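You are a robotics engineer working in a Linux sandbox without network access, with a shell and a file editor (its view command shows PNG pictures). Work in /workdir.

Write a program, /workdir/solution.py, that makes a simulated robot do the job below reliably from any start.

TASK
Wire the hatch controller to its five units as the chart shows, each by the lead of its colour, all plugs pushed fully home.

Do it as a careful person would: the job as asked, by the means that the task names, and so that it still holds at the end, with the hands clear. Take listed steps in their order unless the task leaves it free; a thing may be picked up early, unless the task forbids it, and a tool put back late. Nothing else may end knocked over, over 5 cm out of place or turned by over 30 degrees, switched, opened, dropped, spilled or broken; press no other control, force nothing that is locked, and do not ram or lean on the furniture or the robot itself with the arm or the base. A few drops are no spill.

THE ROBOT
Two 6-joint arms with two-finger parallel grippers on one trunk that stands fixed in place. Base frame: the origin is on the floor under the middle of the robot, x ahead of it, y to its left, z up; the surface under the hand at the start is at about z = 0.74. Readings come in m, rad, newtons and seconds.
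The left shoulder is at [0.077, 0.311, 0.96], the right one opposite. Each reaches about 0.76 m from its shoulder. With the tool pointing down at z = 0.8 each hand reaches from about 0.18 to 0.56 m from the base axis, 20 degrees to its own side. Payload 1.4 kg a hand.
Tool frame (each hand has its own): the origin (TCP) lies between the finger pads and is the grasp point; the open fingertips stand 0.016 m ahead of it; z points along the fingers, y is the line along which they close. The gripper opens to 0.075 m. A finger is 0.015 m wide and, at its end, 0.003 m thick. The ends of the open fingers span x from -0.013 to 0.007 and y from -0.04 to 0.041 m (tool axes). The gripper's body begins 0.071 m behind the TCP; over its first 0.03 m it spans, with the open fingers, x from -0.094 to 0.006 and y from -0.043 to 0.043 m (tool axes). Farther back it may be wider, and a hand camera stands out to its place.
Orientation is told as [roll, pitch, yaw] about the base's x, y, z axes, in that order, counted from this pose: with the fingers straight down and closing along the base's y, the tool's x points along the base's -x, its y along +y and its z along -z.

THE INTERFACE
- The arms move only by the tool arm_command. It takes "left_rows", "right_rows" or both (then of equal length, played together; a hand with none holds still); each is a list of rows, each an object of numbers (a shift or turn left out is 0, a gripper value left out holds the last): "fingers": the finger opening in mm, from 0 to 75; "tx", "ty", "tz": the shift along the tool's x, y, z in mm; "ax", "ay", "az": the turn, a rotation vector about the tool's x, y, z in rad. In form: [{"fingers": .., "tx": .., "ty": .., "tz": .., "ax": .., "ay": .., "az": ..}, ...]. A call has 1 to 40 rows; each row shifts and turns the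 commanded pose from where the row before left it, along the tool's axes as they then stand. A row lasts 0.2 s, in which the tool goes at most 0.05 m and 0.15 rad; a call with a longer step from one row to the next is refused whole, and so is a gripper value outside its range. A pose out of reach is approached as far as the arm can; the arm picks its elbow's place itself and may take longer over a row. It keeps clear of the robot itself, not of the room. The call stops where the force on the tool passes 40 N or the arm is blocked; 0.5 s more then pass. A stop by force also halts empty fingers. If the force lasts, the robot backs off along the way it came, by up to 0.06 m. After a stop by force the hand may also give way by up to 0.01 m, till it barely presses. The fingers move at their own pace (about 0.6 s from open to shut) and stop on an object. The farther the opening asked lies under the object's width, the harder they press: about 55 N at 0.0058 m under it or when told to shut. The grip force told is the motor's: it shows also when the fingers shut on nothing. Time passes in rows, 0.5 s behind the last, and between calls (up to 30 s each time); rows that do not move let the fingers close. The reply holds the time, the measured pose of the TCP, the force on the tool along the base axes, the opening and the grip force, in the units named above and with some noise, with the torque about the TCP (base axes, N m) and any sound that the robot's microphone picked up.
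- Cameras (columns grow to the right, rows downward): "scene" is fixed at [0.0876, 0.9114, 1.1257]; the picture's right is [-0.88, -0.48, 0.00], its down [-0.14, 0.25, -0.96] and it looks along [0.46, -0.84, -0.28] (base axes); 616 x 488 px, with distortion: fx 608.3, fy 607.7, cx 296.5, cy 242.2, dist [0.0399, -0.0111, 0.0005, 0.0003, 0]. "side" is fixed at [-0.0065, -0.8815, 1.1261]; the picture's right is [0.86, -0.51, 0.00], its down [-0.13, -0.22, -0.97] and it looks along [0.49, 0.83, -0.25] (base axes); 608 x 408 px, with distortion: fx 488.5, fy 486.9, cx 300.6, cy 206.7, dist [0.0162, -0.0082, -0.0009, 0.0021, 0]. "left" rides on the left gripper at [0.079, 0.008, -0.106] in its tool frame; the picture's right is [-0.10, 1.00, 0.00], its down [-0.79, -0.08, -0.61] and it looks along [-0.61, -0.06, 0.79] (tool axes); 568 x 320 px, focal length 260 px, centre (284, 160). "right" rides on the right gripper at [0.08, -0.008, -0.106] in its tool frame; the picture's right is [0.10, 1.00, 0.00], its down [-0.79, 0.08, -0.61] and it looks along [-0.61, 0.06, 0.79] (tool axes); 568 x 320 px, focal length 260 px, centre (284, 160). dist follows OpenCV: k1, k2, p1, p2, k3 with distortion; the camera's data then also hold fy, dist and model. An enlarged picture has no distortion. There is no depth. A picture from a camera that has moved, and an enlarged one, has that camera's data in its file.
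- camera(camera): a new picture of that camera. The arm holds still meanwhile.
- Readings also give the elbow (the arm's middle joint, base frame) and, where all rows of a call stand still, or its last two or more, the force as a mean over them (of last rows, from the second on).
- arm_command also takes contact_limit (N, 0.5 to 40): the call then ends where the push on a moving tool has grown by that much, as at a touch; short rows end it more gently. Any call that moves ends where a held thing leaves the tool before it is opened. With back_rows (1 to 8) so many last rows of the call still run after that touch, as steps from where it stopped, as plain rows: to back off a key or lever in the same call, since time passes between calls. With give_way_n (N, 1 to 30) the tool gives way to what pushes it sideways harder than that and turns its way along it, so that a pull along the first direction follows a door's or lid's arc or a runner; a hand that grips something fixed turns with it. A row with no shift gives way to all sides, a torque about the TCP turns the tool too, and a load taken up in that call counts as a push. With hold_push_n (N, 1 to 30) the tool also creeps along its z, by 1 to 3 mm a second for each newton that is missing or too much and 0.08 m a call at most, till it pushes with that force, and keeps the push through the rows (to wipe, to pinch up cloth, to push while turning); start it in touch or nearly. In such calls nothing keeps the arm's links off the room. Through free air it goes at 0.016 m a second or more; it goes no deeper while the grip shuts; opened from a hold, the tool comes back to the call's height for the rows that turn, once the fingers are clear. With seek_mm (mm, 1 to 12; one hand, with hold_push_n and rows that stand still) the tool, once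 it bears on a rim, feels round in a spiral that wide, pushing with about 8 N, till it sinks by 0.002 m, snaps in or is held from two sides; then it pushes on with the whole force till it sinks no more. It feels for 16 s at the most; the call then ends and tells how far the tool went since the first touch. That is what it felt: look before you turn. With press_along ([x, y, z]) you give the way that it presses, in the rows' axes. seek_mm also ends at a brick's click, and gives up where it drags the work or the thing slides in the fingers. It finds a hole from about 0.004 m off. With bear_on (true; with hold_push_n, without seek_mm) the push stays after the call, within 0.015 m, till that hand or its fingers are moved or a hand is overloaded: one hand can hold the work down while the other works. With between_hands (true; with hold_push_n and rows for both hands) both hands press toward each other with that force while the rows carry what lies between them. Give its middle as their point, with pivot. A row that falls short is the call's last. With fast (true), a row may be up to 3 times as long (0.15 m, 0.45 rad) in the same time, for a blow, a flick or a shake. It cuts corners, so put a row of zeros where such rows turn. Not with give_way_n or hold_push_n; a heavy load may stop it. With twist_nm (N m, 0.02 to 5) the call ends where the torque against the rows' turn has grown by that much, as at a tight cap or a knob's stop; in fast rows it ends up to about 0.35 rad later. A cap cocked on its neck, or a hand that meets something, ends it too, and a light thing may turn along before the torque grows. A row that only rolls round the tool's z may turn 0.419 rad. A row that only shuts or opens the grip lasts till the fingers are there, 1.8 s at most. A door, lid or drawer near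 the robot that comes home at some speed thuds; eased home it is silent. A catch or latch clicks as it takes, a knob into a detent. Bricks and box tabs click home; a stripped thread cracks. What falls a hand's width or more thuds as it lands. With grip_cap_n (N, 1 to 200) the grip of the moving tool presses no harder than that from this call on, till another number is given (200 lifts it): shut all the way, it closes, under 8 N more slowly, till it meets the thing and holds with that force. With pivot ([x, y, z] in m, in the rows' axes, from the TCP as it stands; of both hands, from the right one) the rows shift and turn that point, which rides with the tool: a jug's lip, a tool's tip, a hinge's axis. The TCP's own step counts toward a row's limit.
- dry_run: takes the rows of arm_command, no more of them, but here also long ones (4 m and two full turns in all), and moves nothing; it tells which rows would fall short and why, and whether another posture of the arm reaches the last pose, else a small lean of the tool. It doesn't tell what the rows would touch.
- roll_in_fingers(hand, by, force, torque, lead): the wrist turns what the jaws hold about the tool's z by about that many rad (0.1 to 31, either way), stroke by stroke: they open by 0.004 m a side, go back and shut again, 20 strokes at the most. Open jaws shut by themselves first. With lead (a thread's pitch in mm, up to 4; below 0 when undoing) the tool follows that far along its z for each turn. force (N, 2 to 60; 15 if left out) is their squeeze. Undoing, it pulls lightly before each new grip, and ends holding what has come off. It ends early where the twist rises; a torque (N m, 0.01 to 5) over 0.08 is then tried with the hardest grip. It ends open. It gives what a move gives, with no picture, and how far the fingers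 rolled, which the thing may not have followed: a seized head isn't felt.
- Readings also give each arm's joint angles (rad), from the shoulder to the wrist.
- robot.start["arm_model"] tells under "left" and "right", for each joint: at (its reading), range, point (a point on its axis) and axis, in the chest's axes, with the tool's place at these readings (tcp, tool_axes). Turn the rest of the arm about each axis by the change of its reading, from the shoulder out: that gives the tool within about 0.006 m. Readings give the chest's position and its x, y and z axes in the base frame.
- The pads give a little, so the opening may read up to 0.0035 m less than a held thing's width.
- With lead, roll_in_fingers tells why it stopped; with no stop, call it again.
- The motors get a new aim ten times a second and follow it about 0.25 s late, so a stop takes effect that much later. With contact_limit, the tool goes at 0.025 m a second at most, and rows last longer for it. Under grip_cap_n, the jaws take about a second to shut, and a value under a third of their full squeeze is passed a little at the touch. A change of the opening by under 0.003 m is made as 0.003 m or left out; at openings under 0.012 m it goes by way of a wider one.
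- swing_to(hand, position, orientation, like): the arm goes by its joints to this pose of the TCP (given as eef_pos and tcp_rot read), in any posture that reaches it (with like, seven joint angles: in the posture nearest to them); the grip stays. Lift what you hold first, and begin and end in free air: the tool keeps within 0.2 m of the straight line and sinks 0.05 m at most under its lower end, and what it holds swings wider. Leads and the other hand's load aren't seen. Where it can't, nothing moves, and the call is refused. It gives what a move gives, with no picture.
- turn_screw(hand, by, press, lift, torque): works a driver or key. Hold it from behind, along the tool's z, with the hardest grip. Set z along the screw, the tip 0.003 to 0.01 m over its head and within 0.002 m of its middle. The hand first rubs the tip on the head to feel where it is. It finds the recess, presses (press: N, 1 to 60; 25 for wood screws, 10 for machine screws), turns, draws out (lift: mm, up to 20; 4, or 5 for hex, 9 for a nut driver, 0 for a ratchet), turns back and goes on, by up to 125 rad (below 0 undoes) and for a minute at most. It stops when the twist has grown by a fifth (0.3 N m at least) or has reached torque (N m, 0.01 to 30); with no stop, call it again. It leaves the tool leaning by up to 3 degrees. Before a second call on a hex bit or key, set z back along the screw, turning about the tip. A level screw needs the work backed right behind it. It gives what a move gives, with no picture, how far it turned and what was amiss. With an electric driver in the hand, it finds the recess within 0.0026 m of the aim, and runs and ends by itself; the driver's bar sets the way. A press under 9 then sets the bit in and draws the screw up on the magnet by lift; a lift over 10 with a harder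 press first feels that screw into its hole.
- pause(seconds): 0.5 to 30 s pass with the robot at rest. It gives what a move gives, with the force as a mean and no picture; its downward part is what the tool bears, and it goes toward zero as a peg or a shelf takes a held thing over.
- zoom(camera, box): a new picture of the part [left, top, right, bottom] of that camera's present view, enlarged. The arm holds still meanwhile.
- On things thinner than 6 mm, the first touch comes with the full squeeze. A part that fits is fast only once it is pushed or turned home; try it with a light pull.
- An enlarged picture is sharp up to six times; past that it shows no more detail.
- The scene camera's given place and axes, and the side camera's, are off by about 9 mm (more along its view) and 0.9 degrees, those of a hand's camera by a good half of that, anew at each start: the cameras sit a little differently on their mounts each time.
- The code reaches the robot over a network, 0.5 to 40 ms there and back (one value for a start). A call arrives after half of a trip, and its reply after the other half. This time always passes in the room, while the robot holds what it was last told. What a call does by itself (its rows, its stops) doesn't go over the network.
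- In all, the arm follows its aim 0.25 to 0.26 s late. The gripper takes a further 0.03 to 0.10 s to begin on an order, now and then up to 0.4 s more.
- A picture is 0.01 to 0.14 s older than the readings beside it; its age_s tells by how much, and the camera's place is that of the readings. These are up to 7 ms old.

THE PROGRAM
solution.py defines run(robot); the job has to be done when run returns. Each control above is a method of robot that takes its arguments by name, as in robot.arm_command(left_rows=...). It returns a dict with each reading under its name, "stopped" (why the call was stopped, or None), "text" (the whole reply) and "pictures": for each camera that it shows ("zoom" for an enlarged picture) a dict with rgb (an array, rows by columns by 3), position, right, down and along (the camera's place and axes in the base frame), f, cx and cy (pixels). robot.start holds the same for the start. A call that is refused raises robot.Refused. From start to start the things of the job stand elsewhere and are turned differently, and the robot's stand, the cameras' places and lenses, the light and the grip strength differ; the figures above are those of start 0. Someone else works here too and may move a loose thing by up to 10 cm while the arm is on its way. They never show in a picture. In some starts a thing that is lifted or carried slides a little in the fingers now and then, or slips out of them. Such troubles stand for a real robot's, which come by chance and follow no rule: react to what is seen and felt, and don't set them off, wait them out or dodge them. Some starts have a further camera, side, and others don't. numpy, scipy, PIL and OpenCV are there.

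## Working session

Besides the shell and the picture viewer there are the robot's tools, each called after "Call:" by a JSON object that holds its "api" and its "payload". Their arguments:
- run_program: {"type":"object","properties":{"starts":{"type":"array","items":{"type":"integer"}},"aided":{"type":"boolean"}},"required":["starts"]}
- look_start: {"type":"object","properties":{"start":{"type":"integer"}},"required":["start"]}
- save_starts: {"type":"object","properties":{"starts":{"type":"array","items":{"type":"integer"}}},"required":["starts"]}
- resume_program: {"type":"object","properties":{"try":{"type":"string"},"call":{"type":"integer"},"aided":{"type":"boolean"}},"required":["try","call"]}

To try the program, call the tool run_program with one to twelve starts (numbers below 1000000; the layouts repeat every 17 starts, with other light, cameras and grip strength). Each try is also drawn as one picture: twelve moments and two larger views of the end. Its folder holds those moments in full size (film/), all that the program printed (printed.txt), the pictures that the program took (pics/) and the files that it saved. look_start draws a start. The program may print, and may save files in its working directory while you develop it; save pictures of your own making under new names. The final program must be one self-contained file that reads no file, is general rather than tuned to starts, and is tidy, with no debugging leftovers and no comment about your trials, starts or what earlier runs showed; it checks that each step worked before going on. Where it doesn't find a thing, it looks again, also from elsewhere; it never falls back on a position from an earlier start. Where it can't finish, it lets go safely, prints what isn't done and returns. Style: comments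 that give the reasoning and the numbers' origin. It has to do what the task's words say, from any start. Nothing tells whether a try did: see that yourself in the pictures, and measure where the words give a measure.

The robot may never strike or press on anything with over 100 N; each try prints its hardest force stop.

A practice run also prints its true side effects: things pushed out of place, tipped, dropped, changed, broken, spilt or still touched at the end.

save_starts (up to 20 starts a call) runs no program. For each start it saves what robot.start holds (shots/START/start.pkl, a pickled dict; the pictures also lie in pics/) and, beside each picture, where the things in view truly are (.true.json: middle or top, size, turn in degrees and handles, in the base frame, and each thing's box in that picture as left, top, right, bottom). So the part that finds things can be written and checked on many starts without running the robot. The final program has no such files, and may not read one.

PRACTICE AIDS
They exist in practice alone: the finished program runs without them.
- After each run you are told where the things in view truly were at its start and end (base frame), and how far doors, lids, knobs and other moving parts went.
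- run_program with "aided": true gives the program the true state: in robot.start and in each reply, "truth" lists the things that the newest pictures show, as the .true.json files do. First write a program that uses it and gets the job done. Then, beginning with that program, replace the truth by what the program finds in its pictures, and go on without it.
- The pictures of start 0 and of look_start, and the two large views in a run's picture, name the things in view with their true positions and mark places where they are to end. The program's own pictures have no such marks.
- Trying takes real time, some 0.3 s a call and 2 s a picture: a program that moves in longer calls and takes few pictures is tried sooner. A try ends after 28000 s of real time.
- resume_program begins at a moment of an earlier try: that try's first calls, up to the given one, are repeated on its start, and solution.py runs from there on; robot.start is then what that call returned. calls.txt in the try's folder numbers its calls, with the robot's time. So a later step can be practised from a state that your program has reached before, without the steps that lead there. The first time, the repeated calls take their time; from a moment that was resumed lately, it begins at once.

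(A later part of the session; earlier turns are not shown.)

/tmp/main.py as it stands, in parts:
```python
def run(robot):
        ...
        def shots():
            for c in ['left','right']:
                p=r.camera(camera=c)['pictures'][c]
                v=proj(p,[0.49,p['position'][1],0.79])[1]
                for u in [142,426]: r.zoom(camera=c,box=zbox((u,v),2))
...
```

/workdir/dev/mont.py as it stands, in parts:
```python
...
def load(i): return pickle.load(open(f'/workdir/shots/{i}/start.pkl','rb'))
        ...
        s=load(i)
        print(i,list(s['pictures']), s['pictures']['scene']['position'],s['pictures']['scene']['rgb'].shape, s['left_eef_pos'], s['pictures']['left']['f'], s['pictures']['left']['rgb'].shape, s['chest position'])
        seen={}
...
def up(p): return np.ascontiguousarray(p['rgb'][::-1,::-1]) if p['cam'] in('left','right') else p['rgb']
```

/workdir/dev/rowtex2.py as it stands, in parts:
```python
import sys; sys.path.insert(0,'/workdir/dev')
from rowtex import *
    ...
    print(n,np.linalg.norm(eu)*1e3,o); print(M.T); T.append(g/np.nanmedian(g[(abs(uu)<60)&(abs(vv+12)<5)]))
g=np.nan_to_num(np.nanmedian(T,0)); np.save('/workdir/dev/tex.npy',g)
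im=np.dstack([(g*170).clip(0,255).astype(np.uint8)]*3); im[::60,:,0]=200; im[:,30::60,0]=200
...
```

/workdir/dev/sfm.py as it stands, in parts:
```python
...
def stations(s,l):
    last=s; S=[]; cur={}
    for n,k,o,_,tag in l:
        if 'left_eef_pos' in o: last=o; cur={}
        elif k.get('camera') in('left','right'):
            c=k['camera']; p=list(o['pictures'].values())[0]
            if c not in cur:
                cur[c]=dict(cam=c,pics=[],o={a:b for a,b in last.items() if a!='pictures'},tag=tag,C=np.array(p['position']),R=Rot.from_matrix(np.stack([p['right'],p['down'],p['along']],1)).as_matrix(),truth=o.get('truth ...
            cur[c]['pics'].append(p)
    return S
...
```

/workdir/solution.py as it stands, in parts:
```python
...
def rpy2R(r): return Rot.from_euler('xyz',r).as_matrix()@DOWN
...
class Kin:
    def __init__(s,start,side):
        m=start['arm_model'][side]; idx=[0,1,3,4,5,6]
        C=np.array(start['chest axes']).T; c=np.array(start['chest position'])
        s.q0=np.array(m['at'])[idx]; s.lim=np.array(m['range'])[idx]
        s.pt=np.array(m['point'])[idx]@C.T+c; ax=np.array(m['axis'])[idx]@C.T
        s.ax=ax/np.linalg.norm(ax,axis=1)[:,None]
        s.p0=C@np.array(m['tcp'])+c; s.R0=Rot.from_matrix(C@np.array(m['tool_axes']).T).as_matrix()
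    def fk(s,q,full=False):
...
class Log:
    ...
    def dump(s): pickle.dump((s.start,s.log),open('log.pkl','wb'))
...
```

View /workdir/view/a.png

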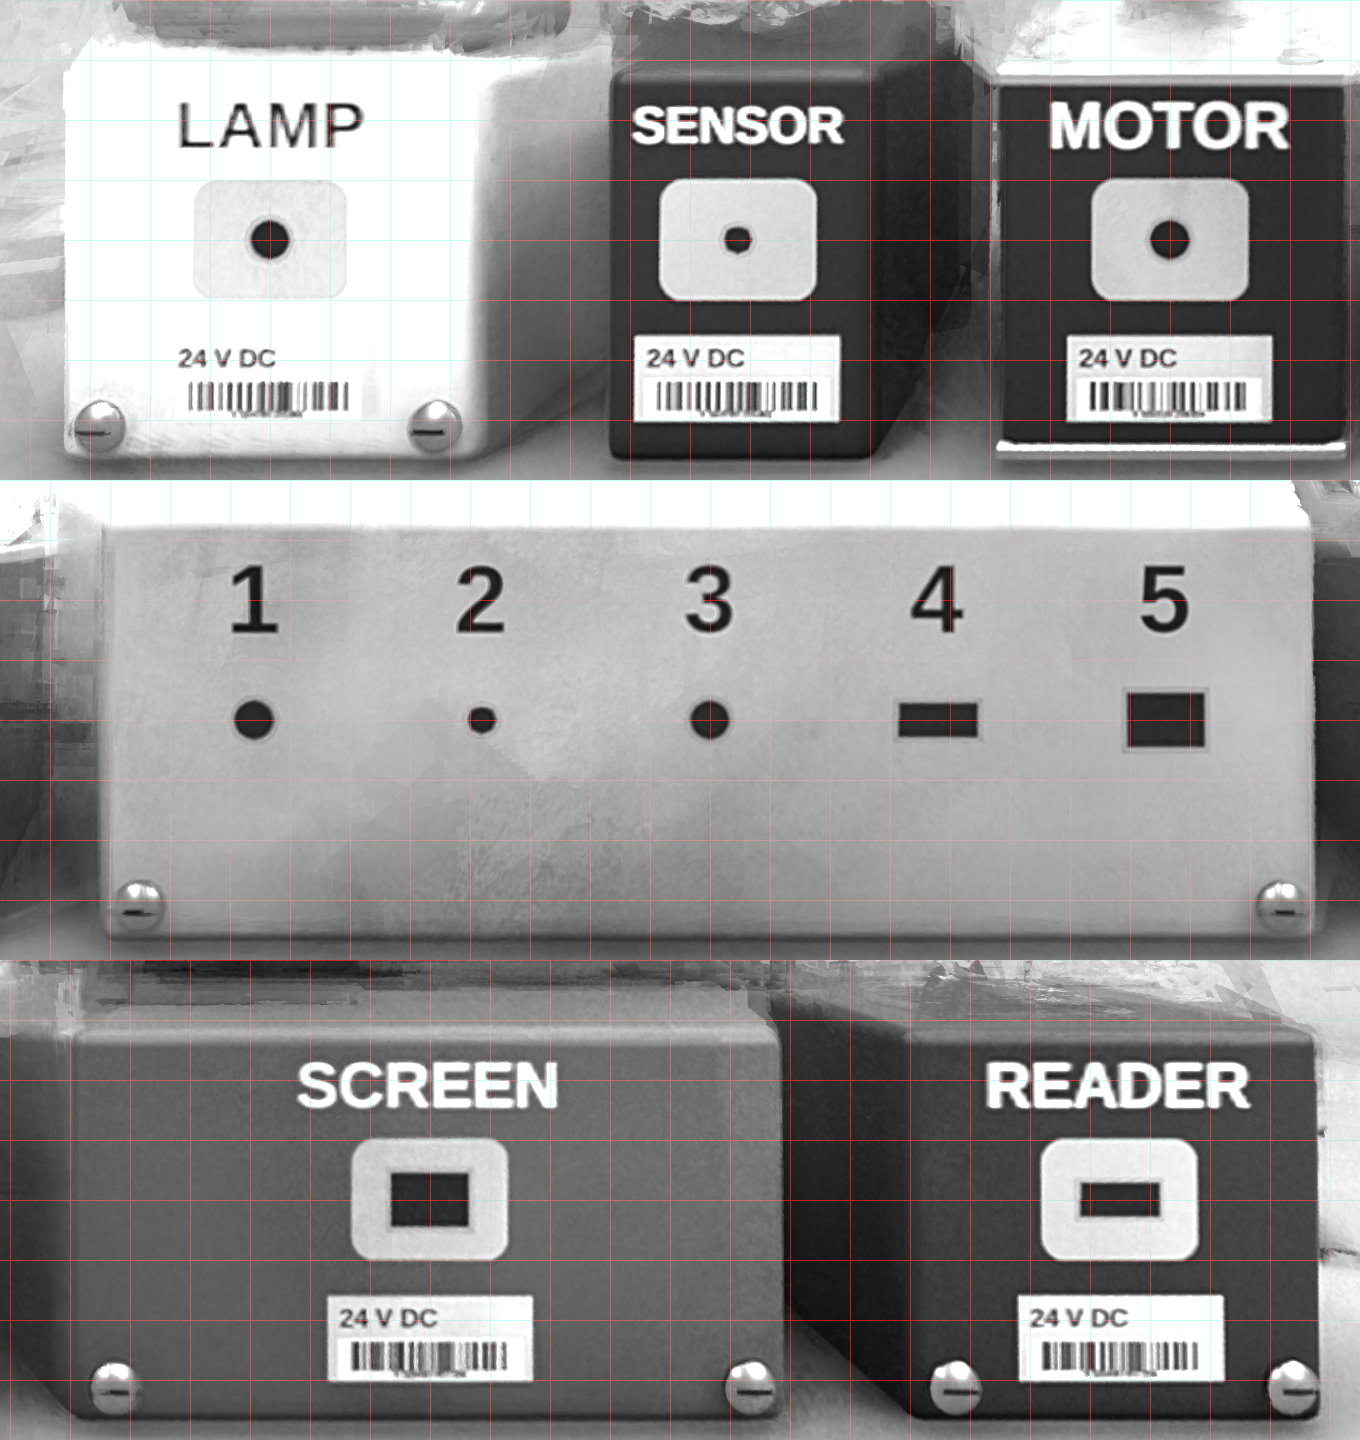

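```bash
cd /workdir
cat > /tmp/dig.py <<'E'
import sys; sys.path.insert(0,'/workdir/dev')
from mont import *
from scipy.optimize import least_squares
g=np.load('/workdir/dev/tex.npy')
init={1:[[(-3,23),(0.3,24.8),(0.3,15.4)],[(-2.8,15.4),(3.2,15.4)]],
2:[[(-3,23),(-1.5,24.8),(1.3,24.8),(2.6,22.5),(1.5,20.5),(-2,17.5),(-3,15.5),(3,15.5)]],
3:[[(-2.8,23.4),(-1.3,24.8),(1.5,24.8),(2.6,22.5),(-0.5,20.2),(2.8,18.5),(2,15.8),(-1,15.3),(-3,17)]],
4:[[(1.7,15.4),(1.7,24.8),(-3.6,17.8),(3.3,17.8)]],
5:[[(2.5,24.8),(-2.5,24.8),(-2.8,20.5),(0.8,21),(2.8,18.8),(1.8,15.8),(-1.3,15.3),(-3,16.8)]]}
uu,vv=np.meshgrid((np.arange(72)+.5)/6-6,28-(np.arange(96)+.5)/6); P=np.stack([uu,vv],-1); ims=[]
for d,st in init.items():
    u=(d-3)*38; t=g[72:168,(345+u-6)*6:(345+u+6)*6]; t=(t-np.percentile(t,3))/(np.median(t)-np.percentile(t,3))
    x0=np.concatenate(st).ravel()
    def draw(x):
        D=np.full(uu.shape,9.); k=0; x=x.reshape(-1,2)
        for s in st:
            for a,b in zip(x[k:k+len(s)-1],x[k+1:k+len(s)]):
                h=((P-a)@(b-a)/((b-a)@(b-a))).clip(0,1); D=np.minimum(D,np.linalg.norm(P-a-h[...,None]*(b-a),axis=-1))
            k+=len(s)
        return 1/(1+np.exp(-(D-1.0)/0.13))
    f=least_squares(lambda x:np.r_[(draw(x)-t).ravel(),0.5*(x-x0)],x0)
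    print(d,[tuple(p) for p in np.round(f.x.reshape(-1,2)-[0,20],1).tolist()],np.corrcoef(draw(f.x).ravel(),t.ravel())[0,1])
def edge(p,x):
    h=(np.median(p[:4])+np.median(p[-4:]))/2; i=np.nonzero(np.diff(p>h))[0][0]; return round(x[i]+(x[i+1]-x[i])*(h-p[i])/(p[i+1]-p[i]),2)
U=(np.arange(4080)+.5)/6-345; V=40-(np.arange(480)+.5)/6
for u in [-300,-222,-150,180,295]:
    o=[]
    for du,v in [(-13,0),(13,0),(-17,-18),(17,-18)]:
        k=abs(U-u-du)<1.6; o.append(edge(g[abs(V-v)<1][:,k].mean(0),U[k]-u))
    for du,v in [(0,10),(0,-10),(10,-16),(15,-30.3)]:
        k=abs(V-v)<1.6; o.append(edge(g[k][:,abs(U-u-du)<1].mean(1),V[k]))
    print(u,[float(a) for a in o],[round(float(g[abs(V-v)<1][:,abs(U-u-du)<1].mean()),2) for du,v in[(0,0),(10,0),(16,0),(12,-19)]])
E
python3 /tmp/dig.py
```

```text
1 [(-2.4, 3.8), (0.3, 4.8), (0.3, -4.6), (-2.5, -4.6), (2.9, -4.6)] 0.9585176546756804
2 [(-2.8, 3.5), (-1.2, 4.8), (1.1, 4.7), (2.4, 3.4), (2.1, 1.2), (-1.9, -2.5), (-3.0, -4.4), (2.6, -4.6)] 0.9610087132431171
3 [(-2.6, 3.9), (-0.6, 5.1), (1.9, 4.4), (2.4, 2.3), (0.3, 0.3), (2.7, -1.5), (2.1, -3.9), (-0.7, -4.7), (-2.8, -3.3)] 0.9396862695903813
4 [(1.8, -4.5), (1.4, 5.2), (-3.8, -2.0), (3.1, -2.4)] 0.9293911001569242
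5 [(2.0, 4.9), (-2.6, 4.7), (-2.8, 0.6), (1.1, 1.1), (2.8, -0.8), (2.1, -3.8), (-0.7, -4.7), (-2.9, -3.5)] 0.9554360023976612
-300 [-12.87, 13.03, -15.82, 18.11, 10.16, -9.99, -16.2, -30.01] [0.26, 1.41, 1.74, 1.61]
-222 [-13.09, 13.12, -17.27, 17.07, 10.2, -10.1, -15.94, -30.28] [0.28, 1.26, 0.33, 1.49]
-150 [-13.07, 13.13, -17.16, 17.07, 10.26, -10.11, -15.96, -30.36] [0.25, 1.16, 0.28, 1.35]
180 [-13.1, 12.95, -17.07, 17.14, 10.29, -10.03, -15.98, -30.18] [0.26, 1.3, 0.64, 1.51]
295 [-13.15, 12.94, -16.96, 17.25, 10.25, -10.07, -15.89, -30.19] [0.28, 1.42, 0.41, 1.58]
```

```bash
cd /workdir; mkdir -p parts; cat > parts/00_head.py <<'E'
"""Wire the hatch controller to its five units."""
import numpy as np
import cv2
from scipy.spatial.transform import Rotation

MM = 0.001
DEG = np.pi / 180
SIDES = ("left", "right")
UP = np.array([0.0, 0.0, 1.0])
E
cat > parts/10_geometry.py <<'E'


# ---------------------------------------------------------------- geometry
# Poses are 4x4 matrices. Lengths are in metres unless a comment says mm.

FINGERS_DOWN = np.diag([-1.0, 1.0, -1.0])   # tool axes at roll = pitch = yaw = 0


def norm(v):
    return np.linalg.norm(v, axis=-1)


def wrap(angle):
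    return (angle + np.pi) % (2 * np.pi) - np.pi


def skew(v):
    """Matrices K with K @ w == cross(v, w), for one vector or many."""
    v = np.asarray(v, float)
    k = np.zeros(v.shape[:-1] + (3, 3))
    k[..., 2, 1], k[..., 0, 2], k[..., 1, 0] = v[..., 0], v[..., 1], v[..., 2]
    return k - np.swapaxes(k, -1, -2)


def turn(vector):
    """Rotation matrix of a rotation vector."""
    angle = float(np.sqrt(np.dot(vector, vector)))
    if angle < 1e-12:
        return np.eye(3)
    k = skew(np.asarray(vector) / angle)
    return np.eye(3) + np.sin(angle) * k + (1 - np.cos(angle)) * k @ k


def turn_vector(matrix):
    return Rotation.from_matrix(matrix).as_rotvec()


def pose(position=(0, 0, 0), axes=np.eye(3)):
    t = np.eye(4)
    t[:3, :3], t[:3, 3] = axes, position
    return t


def level_pose(position, yaw):
    return pose(position, turn(yaw * UP))


def inverse(t):
    return pose(-t[:3, :3].T @ t[:3, 3], t[:3, :3].T)


def carry(t, points):
    """Points given in frame t, told in the frame that t is given in."""
    return np.asarray(points) @ t[:3, :3].T + t[:3, 3]


def raised(t, height):
    return pose(height * UP) @ t


def heading(t):
    return np.arctan2(t[1, 0], t[0, 0])


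class Chain:
    """Kinematics of one arm, from the arm_model of the start readings."""

    JOINTS = [0, 1, 3, 4, 5, 6]   # the third of the seven readings is a locked joint

    def __init__(self, start, side):
        model = start["arm_model"][side]
        chest = pose(start["chest position"], np.transpose(start["chest axes"]))
        self.home = np.array(model["at"])[self.JOINTS]
        self.low, self.high = np.array(model["range"])[self.JOINTS].T
        self.points = carry(chest, model["point"])[self.JOINTS]
        axes = np.array(model["axis"])[self.JOINTS] @ chest[:3, :3].T
        self.axes = axes / norm(axes)[:, None]
        self.skews = skew(self.axes)
        tool_axes = turn(turn_vector(np.transpose(model["tool_axes"])))
        self.tool = chest @ pose(model["tcp"], tool_axes)

    def links(self, q):
        """Tool pose, and a point on and the direction of each joint axis."""
        by = (q - self.home)[:, None, None]
        turns = np.eye(3) + np.sin(by) * self.skews + (1 - np.cos(by)) * self.skews @ self.skews
        axes, shift = np.eye(3), np.zeros(3)
        points, directions = np.empty((6, 3)), np.empty((6, 3))
        for i in range(6):
            points[i], directions[i] = axes @ self.points[i] + shift, axes @ self.axes[i]
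            axes = axes @ turns[i]
            shift = points[i] - axes @ self.points[i]
        return pose(shift, axes) @ self.tool, points, directions

    def forward(self, q):
        return self.links(q)[0]

    def solve(self, target, q):
        """Damped Newton steps from q; gives the angles and how far they miss (m)."""
        lever = 0.3   # weighs a turn as the shift that it gives at a forearm's length
        for _ in range(40):
            tool, points, axes = self.links(q)
            miss = np.r_[target[:3, 3] - tool[:3, 3],
                         lever * turn_vector(target[:3, :3] @ tool[:3, :3].T)]
            if norm(miss) < 1e-5:
                break
            jac = np.vstack([np.cross(axes, tool[:3, 3] - points).T, lever * axes.T])
            step = np.linalg.solve(jac.T @ jac + 1e-4 * np.eye(6), jac.T @ miss)
            moved = np.clip(q + step * min(1.0, 0.5 / np.abs(step).max()), self.low, self.high)
            if norm(moved - q) < 1e-5:
                break
            q = moved
        return q, float(norm(miss))


class Shot:
    """One picture of a hand camera, whole or enlarged."""

    def __init__(self, picture):
        self.rgb = np.asarray(picture["rgb"])
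        self.grey = self.rgb.astype(np.float32).mean(axis=2)
        self.f = float(picture["f"])
        # cx, cy count from the picture's corner, array indices from the first pixel's middle.
        self.centre = np.array([picture["cx"], picture["cy"]], float) - 0.5
        self.size = np.array(self.rgb.shape[1::-1])

    def pixels(self, seen):
        """Pixels of points given in the camera's frame."""
        return self.centre + self.f * seen[..., :2] / np.maximum(seen[..., 2:], 1e-3)

    def slopes(self, pixels):
        return (np.asarray(pixels) - self.centre) / self.f

    def rays(self, pixels):
        slopes = self.slopes(pixels)
        rays = np.concatenate([slopes, np.ones_like(slopes[..., :1])], axis=-1)
        return rays / norm(rays)[..., None]

    def shows(self, pixels, margin=2):
        return np.all((pixels >= margin) & (pixels <= self.size - 1 - margin), axis=-1)


def sample(image, pixels):
    """Bilinear samples of an image on a 2-D array of pixel places."""
    return cv2.remap(image, np.asarray(pixels, np.float32), None, cv2.INTER_LINEAR,
                     borderMode=cv2.BORDER_REPLICATE)


def blur(image, sigma):
    return cv2.GaussianBlur(image, (0, 0), max(float(sigma), 0.3))


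def disc(diameter):
    size = 2 * max(int(round((diameter - 1) / 2)), 0) + 1
    return cv2.getStructuringElement(cv2.MORPH_ELLIPSE, (size, size))


def peak_shift(before, at, after):
    """Where the parabola through three samples has its top, counted from the middle one."""
    return 0.5 * (before - after) / np.minimum(before - 2 * at + after, -1e-9)
E
cat > parts/20_panel.py <<'E'


# ---------------------------------------------------------------- the row of boxes
# The six boxes are bolted down with their fronts in one plane, the "panel". Its frame has the
# origin in the mouth of port 3, x into the sockets and z up. Places on the fronts are (u, v) in mm,
# to the right and upward; they are the equipment's dimensions, measured in rectified close-ups.

SOCKET_HEIGHT = 36 * MM   # of all ten sockets, over the table
SOCKETS = {               # u, and the hole's diameter or its width and height
    "LAMP": (-300, (6.5,)), "SENSOR": (-222, (4.5,)), "MOTOR": (-150, (6.5,)),
    "port 1": (-76, (6.5,)), "port 2": (-38, (4.5,)), "port 3": (0, (6.5,)),
    "port 4": (38, (13.2, 5.7)), "port 5": (76, (13.0, 9.0)),
    "SCREEN": (180, (13.0, 9.0)), "READER": (295, (13.2, 5.7)),
}
DIGITS = {                # the pen strokes, 2 mm wide, of the number 20 mm over each port
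    "port 1": [(-2.4, 3.8), (0.3, 4.8), (0.3, -4.6), (-2.5, -4.6), (2.9, -4.6)],
    "port 2": [(-2.8, 3.5), (-1.2, 4.8), (1.1, 4.7), (2.4, 3.4), (2.1, 1.2), (-1.9, -2.5),
               (-3.0, -4.4), (2.6, -4.6)],
    "port 3": [(-2.6, 3.9), (-0.6, 5.1), (1.9, 4.4), (2.4, 2.3), (0.3, 0.3), (2.7, -1.5),
               (2.1, -3.9), (-0.7, -4.7), (-2.8, -3.3)],
    "port 4": [(1.8, -4.5), (1.4, 5.2), (-3.8, -2.0), (3.1, -2.4)],
    "port 5": [(2.0, 4.9), (-2.6, 4.7), (-2.8, 0.6), (1.1, 1.1), (2.8, -0.8), (2.1, -3.8),
               (-0.7, -4.7), (-2.9, -3.5)],
}


def on_front(u, v):
    """Panel coordinates of places (u, v) on the fronts."""
    u, v = np.broadcast_arrays(u, v)
    return np.stack([np.zeros(u.shape), -u * MM, v * MM], axis=-1)


def box_distance(points, half, radius):
    """Signed distance from a box with rounded edges, in two or three dimensions."""
    d = np.abs(points) - (np.asarray(half) - radius)
    return norm(np.maximum(d, 0)) + np.minimum(d.max(axis=-1), 0) - radius


def draw_front(name, du, v):
    """How the front looks round one socket (0 dark to 1 light), du mm to the right of it."""
    places = np.stack([du, v], axis=-1)
    size = np.array(SOCKETS[name][1])
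    dark = norm(places) - size[0] / 2 if len(size) == 1 else box_distance(places, size / 2, 0)
    if name in DIGITS:
        stroke = np.array(DIGITS[name]) + (0, 20)
        for a, b in zip(stroke, stroke[1:]):
            along = np.clip((places - a) @ (b - a) / norm(b - a) ** 2, 0, 1)
            dark = np.minimum(dark, norm(places - a - along[..., None] * (b - a)) - 1)
    elif name != "LAMP":   # the dark units have a light patch and a light label; the lamp is light
        light = np.minimum(box_distance(places - (0, 0.1), (13.07, 10.15), 3.5),
                           box_distance(places - (0, -23.1), (17.12, 7.17), 0))
        dark = np.minimum(dark, -light)
    return np.clip(0.5 + dark / 0.3, 0, 1).astype(np.float32)


def list_marks():
    """Small windows (socket, du, v, half width, half height) that can each be found alone."""
    marks = []
    for name, (_, size) in SOCKETS.items():
        marks.append((name, 0, 0, size[0] / 2 + 2.5, size[-1] / 2 + 2.5))
        if name in DIGITS:
            marks.append((name, 0, 20, 6, 7.5))
        elif name != "LAMP":
            for way in (-1, 1):
                marks += [(name, 12 * way, 0, 3.5, 12.5), (name, 17.3 * way, -23, 2, 9.5)]
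    return marks


MARKS = list_marks()


def grid(half_width, half_height, step):
    """Offsets (to the right, upward) of a picture's samples from its middle."""
    columns, rows = int(round(half_width / step)), int(round(half_height / step))
    return np.meshgrid(np.arange(-columns, columns + 1) * step, np.arange(rows, -rows - 1, -1) * step)


def match_marks(shots, panel, reach, marks=MARKS):
    """Find marks within reach mm of where the panel's pose in the camera's frame puts them.

    Gives {mark: (point on the panel, slopes of the ray to it, their standard deviation)}.
    """
    step, found = 0.25, {}
    for mark in marks:
        name, du, v, half_width, half_height = mark
        u = SOCKETS[name][0] + du
        seen = carry(panel, on_front(u, v))
        if seen[2] < 0.05 or seen @ panel[:3, 0] < 0.4 * norm(seen):   # behind, or too grazing
            continue
        corners = carry(panel, on_front(u + half_width * np.array([-1, 1, 1, -1]),
                                        v + half_height * np.array([1, 1, -1, -1])))
        showing = [s for s in shots if s.shows(s.pixels(corners)).all()]
        if not showing:
            continue
        shot = max(showing, key=lambda s: s.f)
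        pixel = seen[2] / shot.f / MM
        if pixel > 1.6:
            continue
        gu, gv = grid(half_width, half_height, step)
        pattern = blur(draw_front(name, du + gu, v + gv), 0.65 * pixel / step)
        gu, gv = grid(gu.max() + reach, gv.max() + reach, step)
        patch = sample(shot.grey, shot.pixels(carry(panel, on_front(u + gu, v + gv))))
        score = cv2.matchTemplate(blur(patch, 0.6), blur(pattern, 0.6), cv2.TM_CCOEFF_NORMED)
        row, col = np.unravel_index(score.argmax(), score.shape)
        inner = 0 < row < score.shape[0] - 1 and 0 < col < score.shape[1] - 1
        window = patch[row:row + pattern.shape[0], col:col + pattern.shape[1]]
        # A finger, plug or cable over the mark spoils the likeness or the contrast.
        if not inner or score[row, col] < 0.88 or window.std() < 0.3 * pattern.std() * window.mean():
            continue
        shift_u = (col + peak_shift(*score[row, col - 1:col + 2]) - score.shape[1] // 2) * step
        shift_v = (score.shape[0] // 2 - row - peak_shift(*score[row - 1:row + 2, col])) * step
        ray = carry(panel, on_front(u + shift_u, v + shift_v))
        sigma = np.hypot(0.15 / shot.f, 0.06 * MM / seen[2])   # the picture's and the model's share
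        found[mark] = (on_front(u, v), ray[:2] / ray[2], sigma)
    return found


def find_controller(shot, camera):
    """Search a picture for the controller's five holes and numbers.

    The camera's read pose can be 6 degrees off, so the fronts are tried at several rolls as well
    as distances and yaws. Gives the likeness and the panel's pose as this camera pose sees it.
    """
    step = 1.6
    du, v = grid(88, 19.2, step / 4)
    pattern = np.min([draw_front(n, du - SOCKETS[n][0], v + 10) for n in DIGITS], axis=0)
    pattern = blur(1 - pattern, 1.6 * 4 / step)[::4, ::4]
    # Thin dark things against their ground, whatever the light.
    ground = cv2.morphologyEx(shot.grey, cv2.MORPH_CLOSE, disc(shot.f * 0.05))
    ink = blur(np.clip(1 - shot.grey / (ground + 1), 0, 0.6), shot.f * 0.005)
    u, v = grid(320, 70, step)
    places, best = on_front(u, v), (-1.0, None)
    for distance in np.geomspace(0.17, 0.42, 38):
        for roll in np.arange(-10, 10.1, 2) * DEG:
            for yaw in (-7 * DEG, 0, 7 * DEG):
                origin = (camera[0, 3] + distance, camera[1, 3], TABLE_GUESS + SOCKET_HEIGHT)
                plane = pose(origin, turn(yaw * UP) @ turn((roll, 0, 0)))
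                flat = sample(ink, shot.pixels(carry(inverse(camera) @ plane, places)))
                score = cv2.matchTemplate(flat, pattern, cv2.TM_CCOEFF_NORMED)
                row, col = np.unravel_index(score.argmax(), score.shape)
                if score[row, col] > best[0]:
                    middle = row + pattern.shape[0] // 2, col + pattern.shape[1] // 2
                    best = float(score[row, col]), plane @ pose(on_front(u[middle], v[middle] - 10))
    return best
E
cat > parts/30_calibration.py <<'E'


# ---------------------------------------------------------------- calibration by sight
# The joints read a few degrees off and the cameras sit some millimetres off, anew at each start.
# Every look at the panel is kept, and all are fitted together with these unknowns.

TABLE_GUESS = 0.74
# Standard deviations before anything is seen: the brief's 2 to 6 degrees, which lie mostly in the
# base and wrist joints, and its figures for a hand camera's mount.
JOINT_DOUBT = np.array([2.0, 0.8, 0.8, 3.0, 2.0, 3.0]) * DEG
MOUNT_DOUBT = np.array([6 * MM] * 3 + [0.35 * DEG] * 3)
PANEL_DOUBT = np.array([0.3, 0.3, 2 * MM, 20 * DEG])
# What is left from one posture to the next: play in the gears, by joint.
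PLAY = np.array([0.08, 0.04, 0.04, 0.08, 0.1, 0.12]) * DEG
# The links bend under their weight: rad per N m about each joint, and masses (kg) for that torque.
BENDING = np.array([0, 0.05, 0.03, 0.4, 0.8, 0.8]) * DEG
LINK_MASSES = np.array([0, 1.5, 1.0, 0.45, 0.4, 0.7])
# The point of a fingertip that the hand camera sees foremost: tool x, y past the opening, z.
FINGERTIP = np.array([0.0, 1.9, 16.0]) * MM


class Look:
    """What one hand camera saw while its arm stood still."""

    def __init__(self, side, q, opening):
        self.side, self.q, self.opening = side, q, opening
        self.shots, self.marks = [], {}
        self.play = np.zeros(6)


def ray_residuals(camera, points, slopes, sigmas, tolerance):
    """Weighted misses of rays, and their derivative by a shift of the points."""
    seen = carry(inverse(camera), points)
    ideal = seen[:, :2] / seen[:, 2:]
    weight = 1 / np.hypot(sigmas, norm(ideal - slopes) / tolerance)   # Cauchy: strays count little
    by_seen = np.concatenate([np.broadcast_to(np.eye(2), (len(seen), 2, 2)), -ideal[:, :, None]], axis=2)
    by_point = by_seen @ camera[:3, :3].T * (weight / seen[:, 2])[:, None, None]
    return ((ideal - slopes) * weight[:, None]).ravel(), by_point


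class Calibration:
    """Where the tools, the cameras and the panel truly are."""

    def __init__(self, start):
        self.chains = {s: Chain(start, s) for s in SIDES}
        self.given_mounts = {}
        for side in SIDES:
            p = start["pictures"][side]
            axes = turn(turn_vector(np.column_stack([p["right"], p["down"], p["along"]])))
            self.given_mounts[side] = inverse(self.chains[side].tool) @ pose(p["position"], axes)
        # For each arm six joint offsets and the mount's shift and turn; then the panel's x, y, z, yaw.
        self.expected = np.r_[np.zeros(24), 0.5, 0.0, TABLE_GUESS + SOCKET_HEIGHT, 0.0]
        self.doubt = np.r_[np.tile(np.r_[JOINT_DOUBT, MOUNT_DOUBT], 2), PANEL_DOUBT]
        self.values = self.expected.copy()
        self.looks = []
        self.fingertips = {}   # side: (points in the tool's frame, slopes, standard deviations)

    def arm_values(self, side):
        return self.values[12 * SIDES.index(side):][:12]

    @property
    def panel(self):
        return level_pose(self.values[24:27], self.values[27])

    @property
    def table(self):
        return self.values[26] - SOCKET_HEIGHT

    def socket(self, name):
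        return self.panel @ pose(on_front(SOCKETS[name][0], 0))

    def mount(self, side):
        values = self.arm_values(side)
        given = self.given_mounts[side]
        return pose(given[:3, 3] + values[6:9], turn(values[9:12]) @ given[:3, :3])

    def joint_errors(self, side, q):
        """True less read joint angles."""
        tool, points, axes = self.chains[side].links(q)
        centres = (points + np.vstack([points[1:], tool[:3, 3]])) / 2
        levers = np.triu(np.einsum("ijk,ik->ij", centres - points[:, None], axes @ skew(UP)))
        return self.arm_values(side)[:6] + BENDING * 9.81 * (levers @ LINK_MASSES)

    def links(self, side, q, play=0.0):
        return self.chains[side].links(q + self.joint_errors(side, q) + play)

    def tool(self, look):
        return self.links(look.side, look.q, look.play)[0]

    def camera(self, look):
        return self.tool(look) @ self.mount(look.side)

    def _linearise(self, look, tolerance):
        points, slopes, sigmas = (np.array(a) for a in zip(*look.marks.values()))
        tool, pivots, axes = self.links(look.side, look.q, look.play)
        camera, panel = tool @ self.mount(look.side), self.panel
        points = carry(panel, points)
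        miss, by_point = ray_residuals(camera, points, slopes, sigmas, tolerance)
        moves = np.zeros((len(points), 3, 28))   # of each point relative to the camera
        first = 12 * SIDES.index(look.side)
        moves[:, :, first:first + 6] = np.cross(points[:, None] - pivots, axes).transpose(0, 2, 1)
        moves[:, :, first + 6:first + 9] = -tool[:3, :3]
        moves[:, :, first + 9:first + 12] = skew(points - camera[:3, 3]) @ tool[:3, :3]
        moves[:, :, 24:27] = np.eye(3)
        moves[:, :, 27] = np.cross(UP, points - panel[:3, 3])
        return miss, (by_point @ moves).reshape(-1, 28), first

    def fit(self, tolerances=(3, 2)):
        """One Gauss-Newton step per tolerance (in standard deviations) for stray matches."""
        for tolerance in tolerances:
            normal = np.diag(self.doubt ** -2)
            slope = normal @ (self.values - self.expected)
            for side, (points, slopes, sigmas) in self.fingertips.items():
                mount, first = self.mount(side), 12 * SIDES.index(side) + 6
                miss, by_point = ray_residuals(mount, points, slopes, sigmas, 1e3)
                jac = np.concatenate([-by_point, by_point @ skew(points - mount[:3, 3])], 2).reshape(-1, 6)
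                normal[first:first + 6, first:first + 6] += jac.T @ jac
                slope[first:first + 6] += jac.T @ miss
            plays = []
            for look in (k for k in self.looks if k.marks):
                # Each look's own play is eliminated (Schur complement), and recovered below.
                miss, jac, first = self._linearise(look, tolerance)
                own = jac[:, first:first + 6]
                spread = np.linalg.inv(own.T @ own + np.diag(PLAY ** -2))
                shared, own_slope = own.T @ jac, own.T @ miss + look.play / PLAY ** 2
                normal += jac.T @ jac - shared.T @ spread @ shared
                slope += jac.T @ miss - shared.T @ spread @ own_slope
                plays.append((look, spread, shared, own_slope))
            step = -np.linalg.solve(normal, slope)
            self.values += step
            for look, spread, shared, own_slope in plays:
                look.play = look.play - spread @ (own_slope + shared @ step)

    def misses(self, look):
        """How far each mark of a look lies from the fitted model, in standard deviations."""
        panel = inverse(self.camera(look)) @ self.panel
        misses = {}
        for mark, (point, slopes, sigma) in look.marks.items():
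            seen = carry(panel, point)
            misses[mark] = float(norm(seen[:2] / seen[2] - slopes) / sigma)
        return misses

    def add(self, look, reach=3.0):
        """Match the panel's marks in a look and take it into the fit; tells how many held."""
        if look not in self.looks:
            self.looks.append(look)
        look.marks = match_marks(look.shots, inverse(self.camera(look)) @ self.panel, reach)
        self.fit((12, 4, 2))
        held = {m: look.marks[m] for m, miss in self.misses(look).items() if miss < 5}
        look.marks = held if len(held) >= 3 else {}
        if not look.marks:
            look.play = np.zeros(6)
        self.fit((2,))
        return len(look.marks)

    def add_first(self, look):
        """As add, for an arm of which nothing is known yet. Changes nothing if it fails."""
        camera = self.camera(look)
        likeness, panel = find_controller(look.shots[0], camera)
        on_controller = [m for m in MARKS if m[0] in DIGITS]
        look.marks = match_marks(look.shots, inverse(camera) @ panel, 5.0, on_controller)
        if likeness < 0.5 or len(look.marks) < 6:
            return 0
        self.looks.append(look)
        self.fit((1e3, 1e3, 100, 10))
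        self.add(look, 5.0)
        return self.add(look)
E
cat > dev/build.sh <<'E'
#!/bin/bash
# build.sh [main.py]: lib for offline use; with a main, a logging solution.py
cd /workdir; cat parts/*.py > dev/lib.py
if [ -n "$1" ]; then (cat parts/*.py; cat dev/logwrap.py; cat $1) > solution.py; fi
E
chmod +x dev/build.sh; dev/build.sh
cat > dev/t_cal.py <<'E'
import sys,time; sys.path.insert(0,'/workdir/dev')
from sfm import stations; from mont import *; import lib; from lib import *; from kin import rpy2R
from mont import run
np.set_printoptions(precision=2,suppress=True,linewidth=220)
def looks(s,l,cal):
    out=[]
    for st in stations(s,l):
        c=st['cam']; o=st['o']; q=np.array(o[c+'_joint angles'])[Chain.JOINTS]
        q,_=cal.chains[c].solve(pose(o[c+'_eef_pos'],rpy2R(o[c+'_tcp_rot'])),q)
        k=Look(c,q,o[c+'_gripper_width']); k.shots=[Shot(p) for p in st['pics']]; k.truth=st['truth']; k.tag=st['tag']; k.o=o; out.append(k)
    return out
if __name__=='__main__':
  allc=[]
  for rn,n in [(3,0),(3,2),(3,5),(3,8),(3,12),(3,15),(4,0),(4,12),(4,13),(4,16)]:
    s,l=run(rn,n); cal=Calibration(s); L=looks(s,l,cal)[:60]; known=set(); ns=[]; t=time.time()
    for k in L:
        if k.side in known: m=cal.add(k,5); m=cal.add(k)
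        else:
            m=cal.add_first(k)
            if m: known.add(k.side)
        ns.append(m); k.shots=[]
    ms=np.concatenate([list(cal.misses(k).values()) for k in cal.looks if k.marks])
    print(rn,n,ns,'t',round(time.time()-t,1),'miss med',np.median(ms).round(2),'panel',cal.values[24:27]*1e3,(cal.values[27]/DEG).round(2),'play sd',np.std([k.play for k in cal.looks if k.marks],0)/DEG)
    for c in SIDES: v=cal.arm_values(c); print('   ',v[:6]/DEG,v[6:9]*1e3,v[9:]/DEG)
    if rn==4: allc.append((cal,L))
  pickle.dump(allc,open('/workdir/dev/cals.pkl','wb'))
E
python3 dev/t_cal.py
```

```text
3 0 [26, 30, 25, 27, 18, 20, 0, 10, 15, 0, 0, 0] t 5.4 miss med 0.83 panel [505.87   8.35 776.03] 1.53 play sd [0.11 0.02 0.02 0.03 0.08 0.07]
    [-1.24 -0.21 -0.16  1.3   0.46 -2.23] [-8.34 -4.43  8.46] [-0.75  0.12  0.06]
    [ 0.47 -0.77  0.57 -3.22 -0.63  2.63] [ 4.03 -1.83 -1.01] [-0.03 -0.36  0.05]
3 2 [21, 25, 21, 24, 17, 21, 10, 13, 11, 14, 14, 17] t 5.2 miss med 0.99 panel [435.13 -55.9  777.57] -0.51 play sd [0.09 0.02 0.03 0.04 0.1  0.08]
    [-0.09 -0.24 -0.05  3.33 -1.55 -0.36] [4.8  1.97 1.09] [-0.3  -0.4  -0.01]
    [-0.32 -0.04 -0.03  4.56  1.05 -0.53] [ 3.88 -2.91 -0.59] [0.33 0.33 0.01]
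3 5 [23, 18, 21, 23, 18, 22, 0, 11, 0, 0, 16, 20] t 5.2 miss med 0.82 panel [448.44  14.1  775.47] 2.52 play sd [0.13 0.02 0.02 0.05 0.07 0.08]
    [-2.37 -0.34  0.43  3.59 -1.12  1.68] [-1.21  0.51  1.99] [-0.51 -0.12 -0.03]
    [ 2.45 -0.47 -0.08 -1.93  0.62  1.4 ] [-2.04  1.3   4.26] [-0.46  0.28  0.01]
3 8 [22, 21, 25, 20, 21, 17, 15, 10, 4, 10, 21, 13] t 5.5 miss med 0.63 panel [451.86  32.96 775.05] -2.09 play sd [0.08 0.02 0.02 0.04 0.09 0.05]
    [ 1.53 -0.51  0.39 -2.72 -1.72  0.44] [ 3.35  0.77 -5.07] [-0.62 -0.52 -0.01]
    [-2.08 -0.31  0.28  2.8   0.65 -1.84] [-1.49  4.95 -0.51] [ 0.    0.06 -0.06]
3 12 [31, 25, 28, 22, 23, 23, 12, 8, 19, 13, 0, 0] t 5.4 miss med 0.74 panel [494.34  37.72 775.17] -1.65 play sd [0.07 0.02 0.02 0.06 0.12 0.09]
    [ 1.67 -0.35  0.25 -0.14  0.61 -1.62] [ 5.8  -7.68 -3.03] [-0.07  0.06  0.08]
    [-2.09  0.15  0.4   3.44 -0.24 -2.65] [7.33 5.37 1.92] [ 0.4  -0.33 -0.08]
3 15 [21, 23, 17, 25, 17, 28, 4, 10, 0, 8, 13, 22] t 4.7 miss med 0.87 panel [455.57 -94.66 774.78] 1.0 play sd [0.09 0.01 0.01 0.03 0.07 0.06]
    [-1.09 -0.62  0.81  0.16  0.61 -1.87] [ 5.66 -5.38 -2.3 ] [ 0.33 -0.24  0.07]
    [ 1.03 -0.69  0.42 -1.75  0.45 -0.96] [ 12.22  -3.09 -12.53] [ 0.36 -0.72  0.  ]
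4 0 [0, 26, 0, 26, 0, 14, 25, 14, 0, 30, 15, 14, 7, 26, 12, 21, 18, 27, 19, 13, 20, 12, 23, 7, 20, 20, 6, 23, 12, 17, 13, 24, 21, 30, 17, 23, 11, 16, 13, 10, 24, 18, 15, 21, 14, 17, 12, 16, 14, 15, 18, 16, 11, 14, 16, 15, 16, 17, 13, 15] t 19.5 miss med 0.81 panel [506.58  14.77 775.16] 1.68 play sd [0.1  0.05 0.02 0.07 0.1  0.09]
    [-1.58 -0.33 -0.06  1.11  0.29 -2.56] [-6.91 -0.12  9.18] [-0.88  0.21  0.03]
    [ 1.23 -0.21  0.14 -3.13 -0.42  3.24] [ 2.25 -0.27 -0.53] [ 0.07 -0.41  0.04]
4 12 [24, 0, 15, 0, 20, 0, 25, 0, 23, 0, 16, 0, 13, 20, 20, 22, 21, 28, 21, 11, 22, 10, 26, 10, 23, 22, 10, 20, 9, 15, 24, 15, 26, 25, 22, 20, 18, 11, 14, 9, 24, 16, 18, 15, 17, 16, 17, 16, 17, 15, 21, 17, 16, 13, 18, 15, 18, 16, 23, 18] t 24.6 miss med 0.75 panel [495.2   40.82 773.96] -1.43 play sd [0.12 0.05 0.02 0.05 0.11 0.08]
    [ 1.56 -0.4   0.3  -0.15  0.59 -1.61] [ 7.17 -5.92 -1.77] [-0.13 -0.03  0.07]
    [-1.52  0.23  0.18  3.51 -0.06 -2.38] [6.33 4.38 4.07] [ 0.36 -0.28 -0.07]
4 13 [21, 16, 17, 15, 14, 13, 27, 11, 21, 21, 15, 12, 12, 23, 16, 23, 19, 22, 19, 8, 21, 8, 23, 8, 30, 25, 10, 22, 14, 13, 21, 10, 24, 15, 22, 18, 15, 15, 16, 8, 25, 18, 16, 17, 17, 10, 15, 11, 16, 11, 18, 12, 13, 11, 17, 12, 17, 12, 15, 12] t 14.0 miss med 0.74 panel [494.05 -13.03 778.77] -1.28 play sd [0.13 0.04 0.02 0.04 0.1  0.06]
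    [ 0.83 -0.52 -0.55  1.16 -1.88  0.69] [ 10.21   3.04 -12.27] [ 0.16 -0.09 -0.03]
    [-1.03 -0.21 -0.05  3.65  0.91 -3.3 ] [-8.71 -4.51  2.53] [-0.11 -0.24 -0.01]
4 16 [20, 0, 15, 17, 16, 12, 26, 0, 21, 24, 14, 12, 7, 22, 15, 21, 16, 26, 17, 10, 19, 9, 17, 9, 27, 21, 9, 23, 12, 14, 15, 14, 21, 26, 18, 18, 12, 12, 19, 7, 22, 18, 14, 17, 12, 13, 10, 13, 12, 11, 13, 14, 10, 10, 11, 11, 12, 13, 17, 12] t 15.5 miss med 0.86 panel [483.73  14.77 776.78] 1.39 play sd [0.15 0.08 0.02 0.05 0.11 0.07]
    [-1.32 -0.81  1.48  4.83  2.1   2.77] [ 1.54 -3.13 -1.16] [-0.06 -0.24 -0.01]
    [ 1.62 -0.   -0.36  2.9  -0.04  1.19] [-11.44   5.7    3.54] [ 0.31 -0.11 -0.02]
```

```bash
cd /workdir; cat > /tmp/a.py <<'E'
import sys; sys.path.insert(0,'/workdir/dev')
from t_cal import *
A=pickle.load(open('/workdir/dev/cals.pkl','rb'))
lib.PLAY[:]=0.3*DEG
for cal,L in A:
    cal.fit((4,2,2,2))
    print('panel',cal.values[24:27]*1e3)
    for c in SIDES:
        K=[k for k in L if k.side==c]; rows=[]
        for a,b in zip(K,K[1:22]):
            if len(b.marks)>=14:
                g=(cal.joint_errors(c,b.q)-cal.arm_values(c)[:6])/np.maximum(lib.BENDING,1e-9)
                rows.append((b.play/DEG,np.sign(b.q-a.q),b.q,g))
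        P,S,Q,G=map(np.array,zip(*rows)); out=[]
        for j in range(6):
            X=np.c_[S[:,j],Q[:,j],np.ones(len(P))]; w=np.linalg.lstsq(X,P[:,j],rcond=None)[0]; out.append((w[0],w[1],P[:,j].std(),(P[:,j]-X@w).std()))
        out=np.array(out).T; print(c,len(P),'dir',out[0],'gain deg/rad',out[1],'sd',out[2],'res',out[3])
        print('   repeat j1',np.array([k.play[0] for k in K[22:29]])/DEG,'j5',np.array([k.play[4] for k in K[22:29]])/DEG,'tcp sd mm',np.std([cal.tool(k)[:3,3]-cal.links(c,k.q)[0][:3,3] for k in K[22:29]],0)*1e3)
E
python3 /tmp/a.py
```

```text
panel [506.24  16.38 776.46]
left 11 dir [-0.13 -0.04 -0.   -0.03  0.01 -0.  ] gain deg/rad [ 0.36  0.15 -0.04  0.35 -0.11  0.07] sd [0.1  0.05 0.06 0.13 0.06 0.06] res [0.06 0.04 0.06 0.11 0.06 0.06]
   repeat j1 [-0.16 -0.12  0.1   0.01  0.12 -0.19  0.13] j5 [-0.04 -0.   -0.04  0.04 -0.04 -0.08 -0.07] tcp sd mm [0.39 0.85 0.41]
right 17 dir [-0.06  0.04 -0.    0.02 -0.07  0.09] gain deg/rad [-0.02  0.04 -0.22 -0.02  0.29 -0.1 ] sd [0.11 0.1  0.09 0.07 0.16 0.13] res [0.09 0.09 0.05 0.07 0.14 0.11]
   repeat j1 [ 0.09  0.06 -0.21 -0.18  0.05 -0.17  0.07] j5 [-0.01  0.11 -0.11 -0.05  0.08  0.03 -0.06] tcp sd mm [0.36 0.8  0.11]
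panel [495.56  40.56 774.88]
left 18 dir [-0.13 -0.07  0.02 -0.01 -0.05 -0.04] gain deg/rad [ 0.03  0.01 -0.18  0.22  0.06  0.1 ] sd [0.13 0.09 0.07 0.07 0.09 0.09] res [0.05 0.06 0.07 0.06 0.08 0.08]
   repeat j1 [-0.11 -0.16  0.12  0.09 -0.12 -0.16  0.15] j5 [-0.01 -0.05  0.01 -0.    0.11 -0.04 -0.02] tcp sd mm [0.31 0.92 0.5 ]
right 11 dir [-0.09  0.08  0.03  0.04 -0.05  0.02] gain deg/rad [ 0.13 -0.09 -0.01  0.24  0.38 -0.1 ] sd [0.13 0.11 0.11 0.12 0.14 0.13] res [0.12 0.09 0.1  0.07 0.13 0.13]
   repeat j1 [ 0.06  0.14 -0.15 -0.14 -0.24 -0.24  0.14] j5 [-0.14  0.05 -0.04 -0.01 -0.15 -0.09 -0.03] tcp sd mm [0.37 0.96 0.38]
panel [494.22 -13.61 777.08]
left 19 dir [-0.14 -0.01 -0.03 -0.01 -0.06 -0.02] gain deg/rad [ 0.29 -0.02  0.08  0.12  0.2   0.07] sd [0.1  0.07 0.07 0.06 0.1  0.06] res [0.04 0.07 0.06 0.05 0.08 0.05]
   repeat j1 [-0.21 -0.12  0.12  0.15  0.03 -0.11  0.17] j5 [-0.18 -0.09  0.02  0.03 -0.16  0.01  0.01] tcp sd mm [0.4  0.81 0.32]
right 12 dir [-0.13  0.06 -0.01 -0.01 -0.11 -0.01] gain deg/rad [ 0.   -0.19 -0.06  0.11  0.17 -0.03] sd [0.09 0.06 0.05 0.06 0.11 0.07] res [0.06 0.05 0.05 0.06 0.04 0.07]
   repeat j1 [ 0.17  0.18 -0.13 -0.17 -0.03 -0.03  0.23] j5 [-0.12  0.08 -0.08 -0.09 -0.06 -0.02  0.05] tcp sd mm [0.43 0.87 0.49]
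panel [483.92  12.96 776.92]
left 17 dir [-0.2  -0.13  0.03 -0.02 -0.03 -0.12] gain deg/rad [ 0.28  0.38 -0.09  0.29  0.16  0.23] sd [0.19 0.15 0.06 0.1  0.11 0.15] res [0.1  0.1  0.06 0.08 0.11 0.11]
   repeat j1 [-0.27 -0.29  0.07 -0.02  0.07 -0.23  0.16] j5 [-0.15 -0.1  -0.06 -0.07 -0.05 -0.05 -0.02] tcp sd mm [0.39 1.04 0.5 ]
right 13 dir [-0.16  0.05 -0.03  0.   -0.08  0.01] gain deg/rad [-0.01 -0.02 -0.05  0.01  0.18 -0.02] sd [0.14 0.09 0.1  0.08 0.1  0.08] res [0.07 0.08 0.09 0.08 0.07 0.08]
   repeat j1 [ 0.19  0.09 -0.19 -0.17  0.08 -0.08  0.22] j5 [-0.02  0.02 -0.14  0.08 -0.05 -0.05  0.16] tcp sd mm [0.46 0.91 0.35]
```

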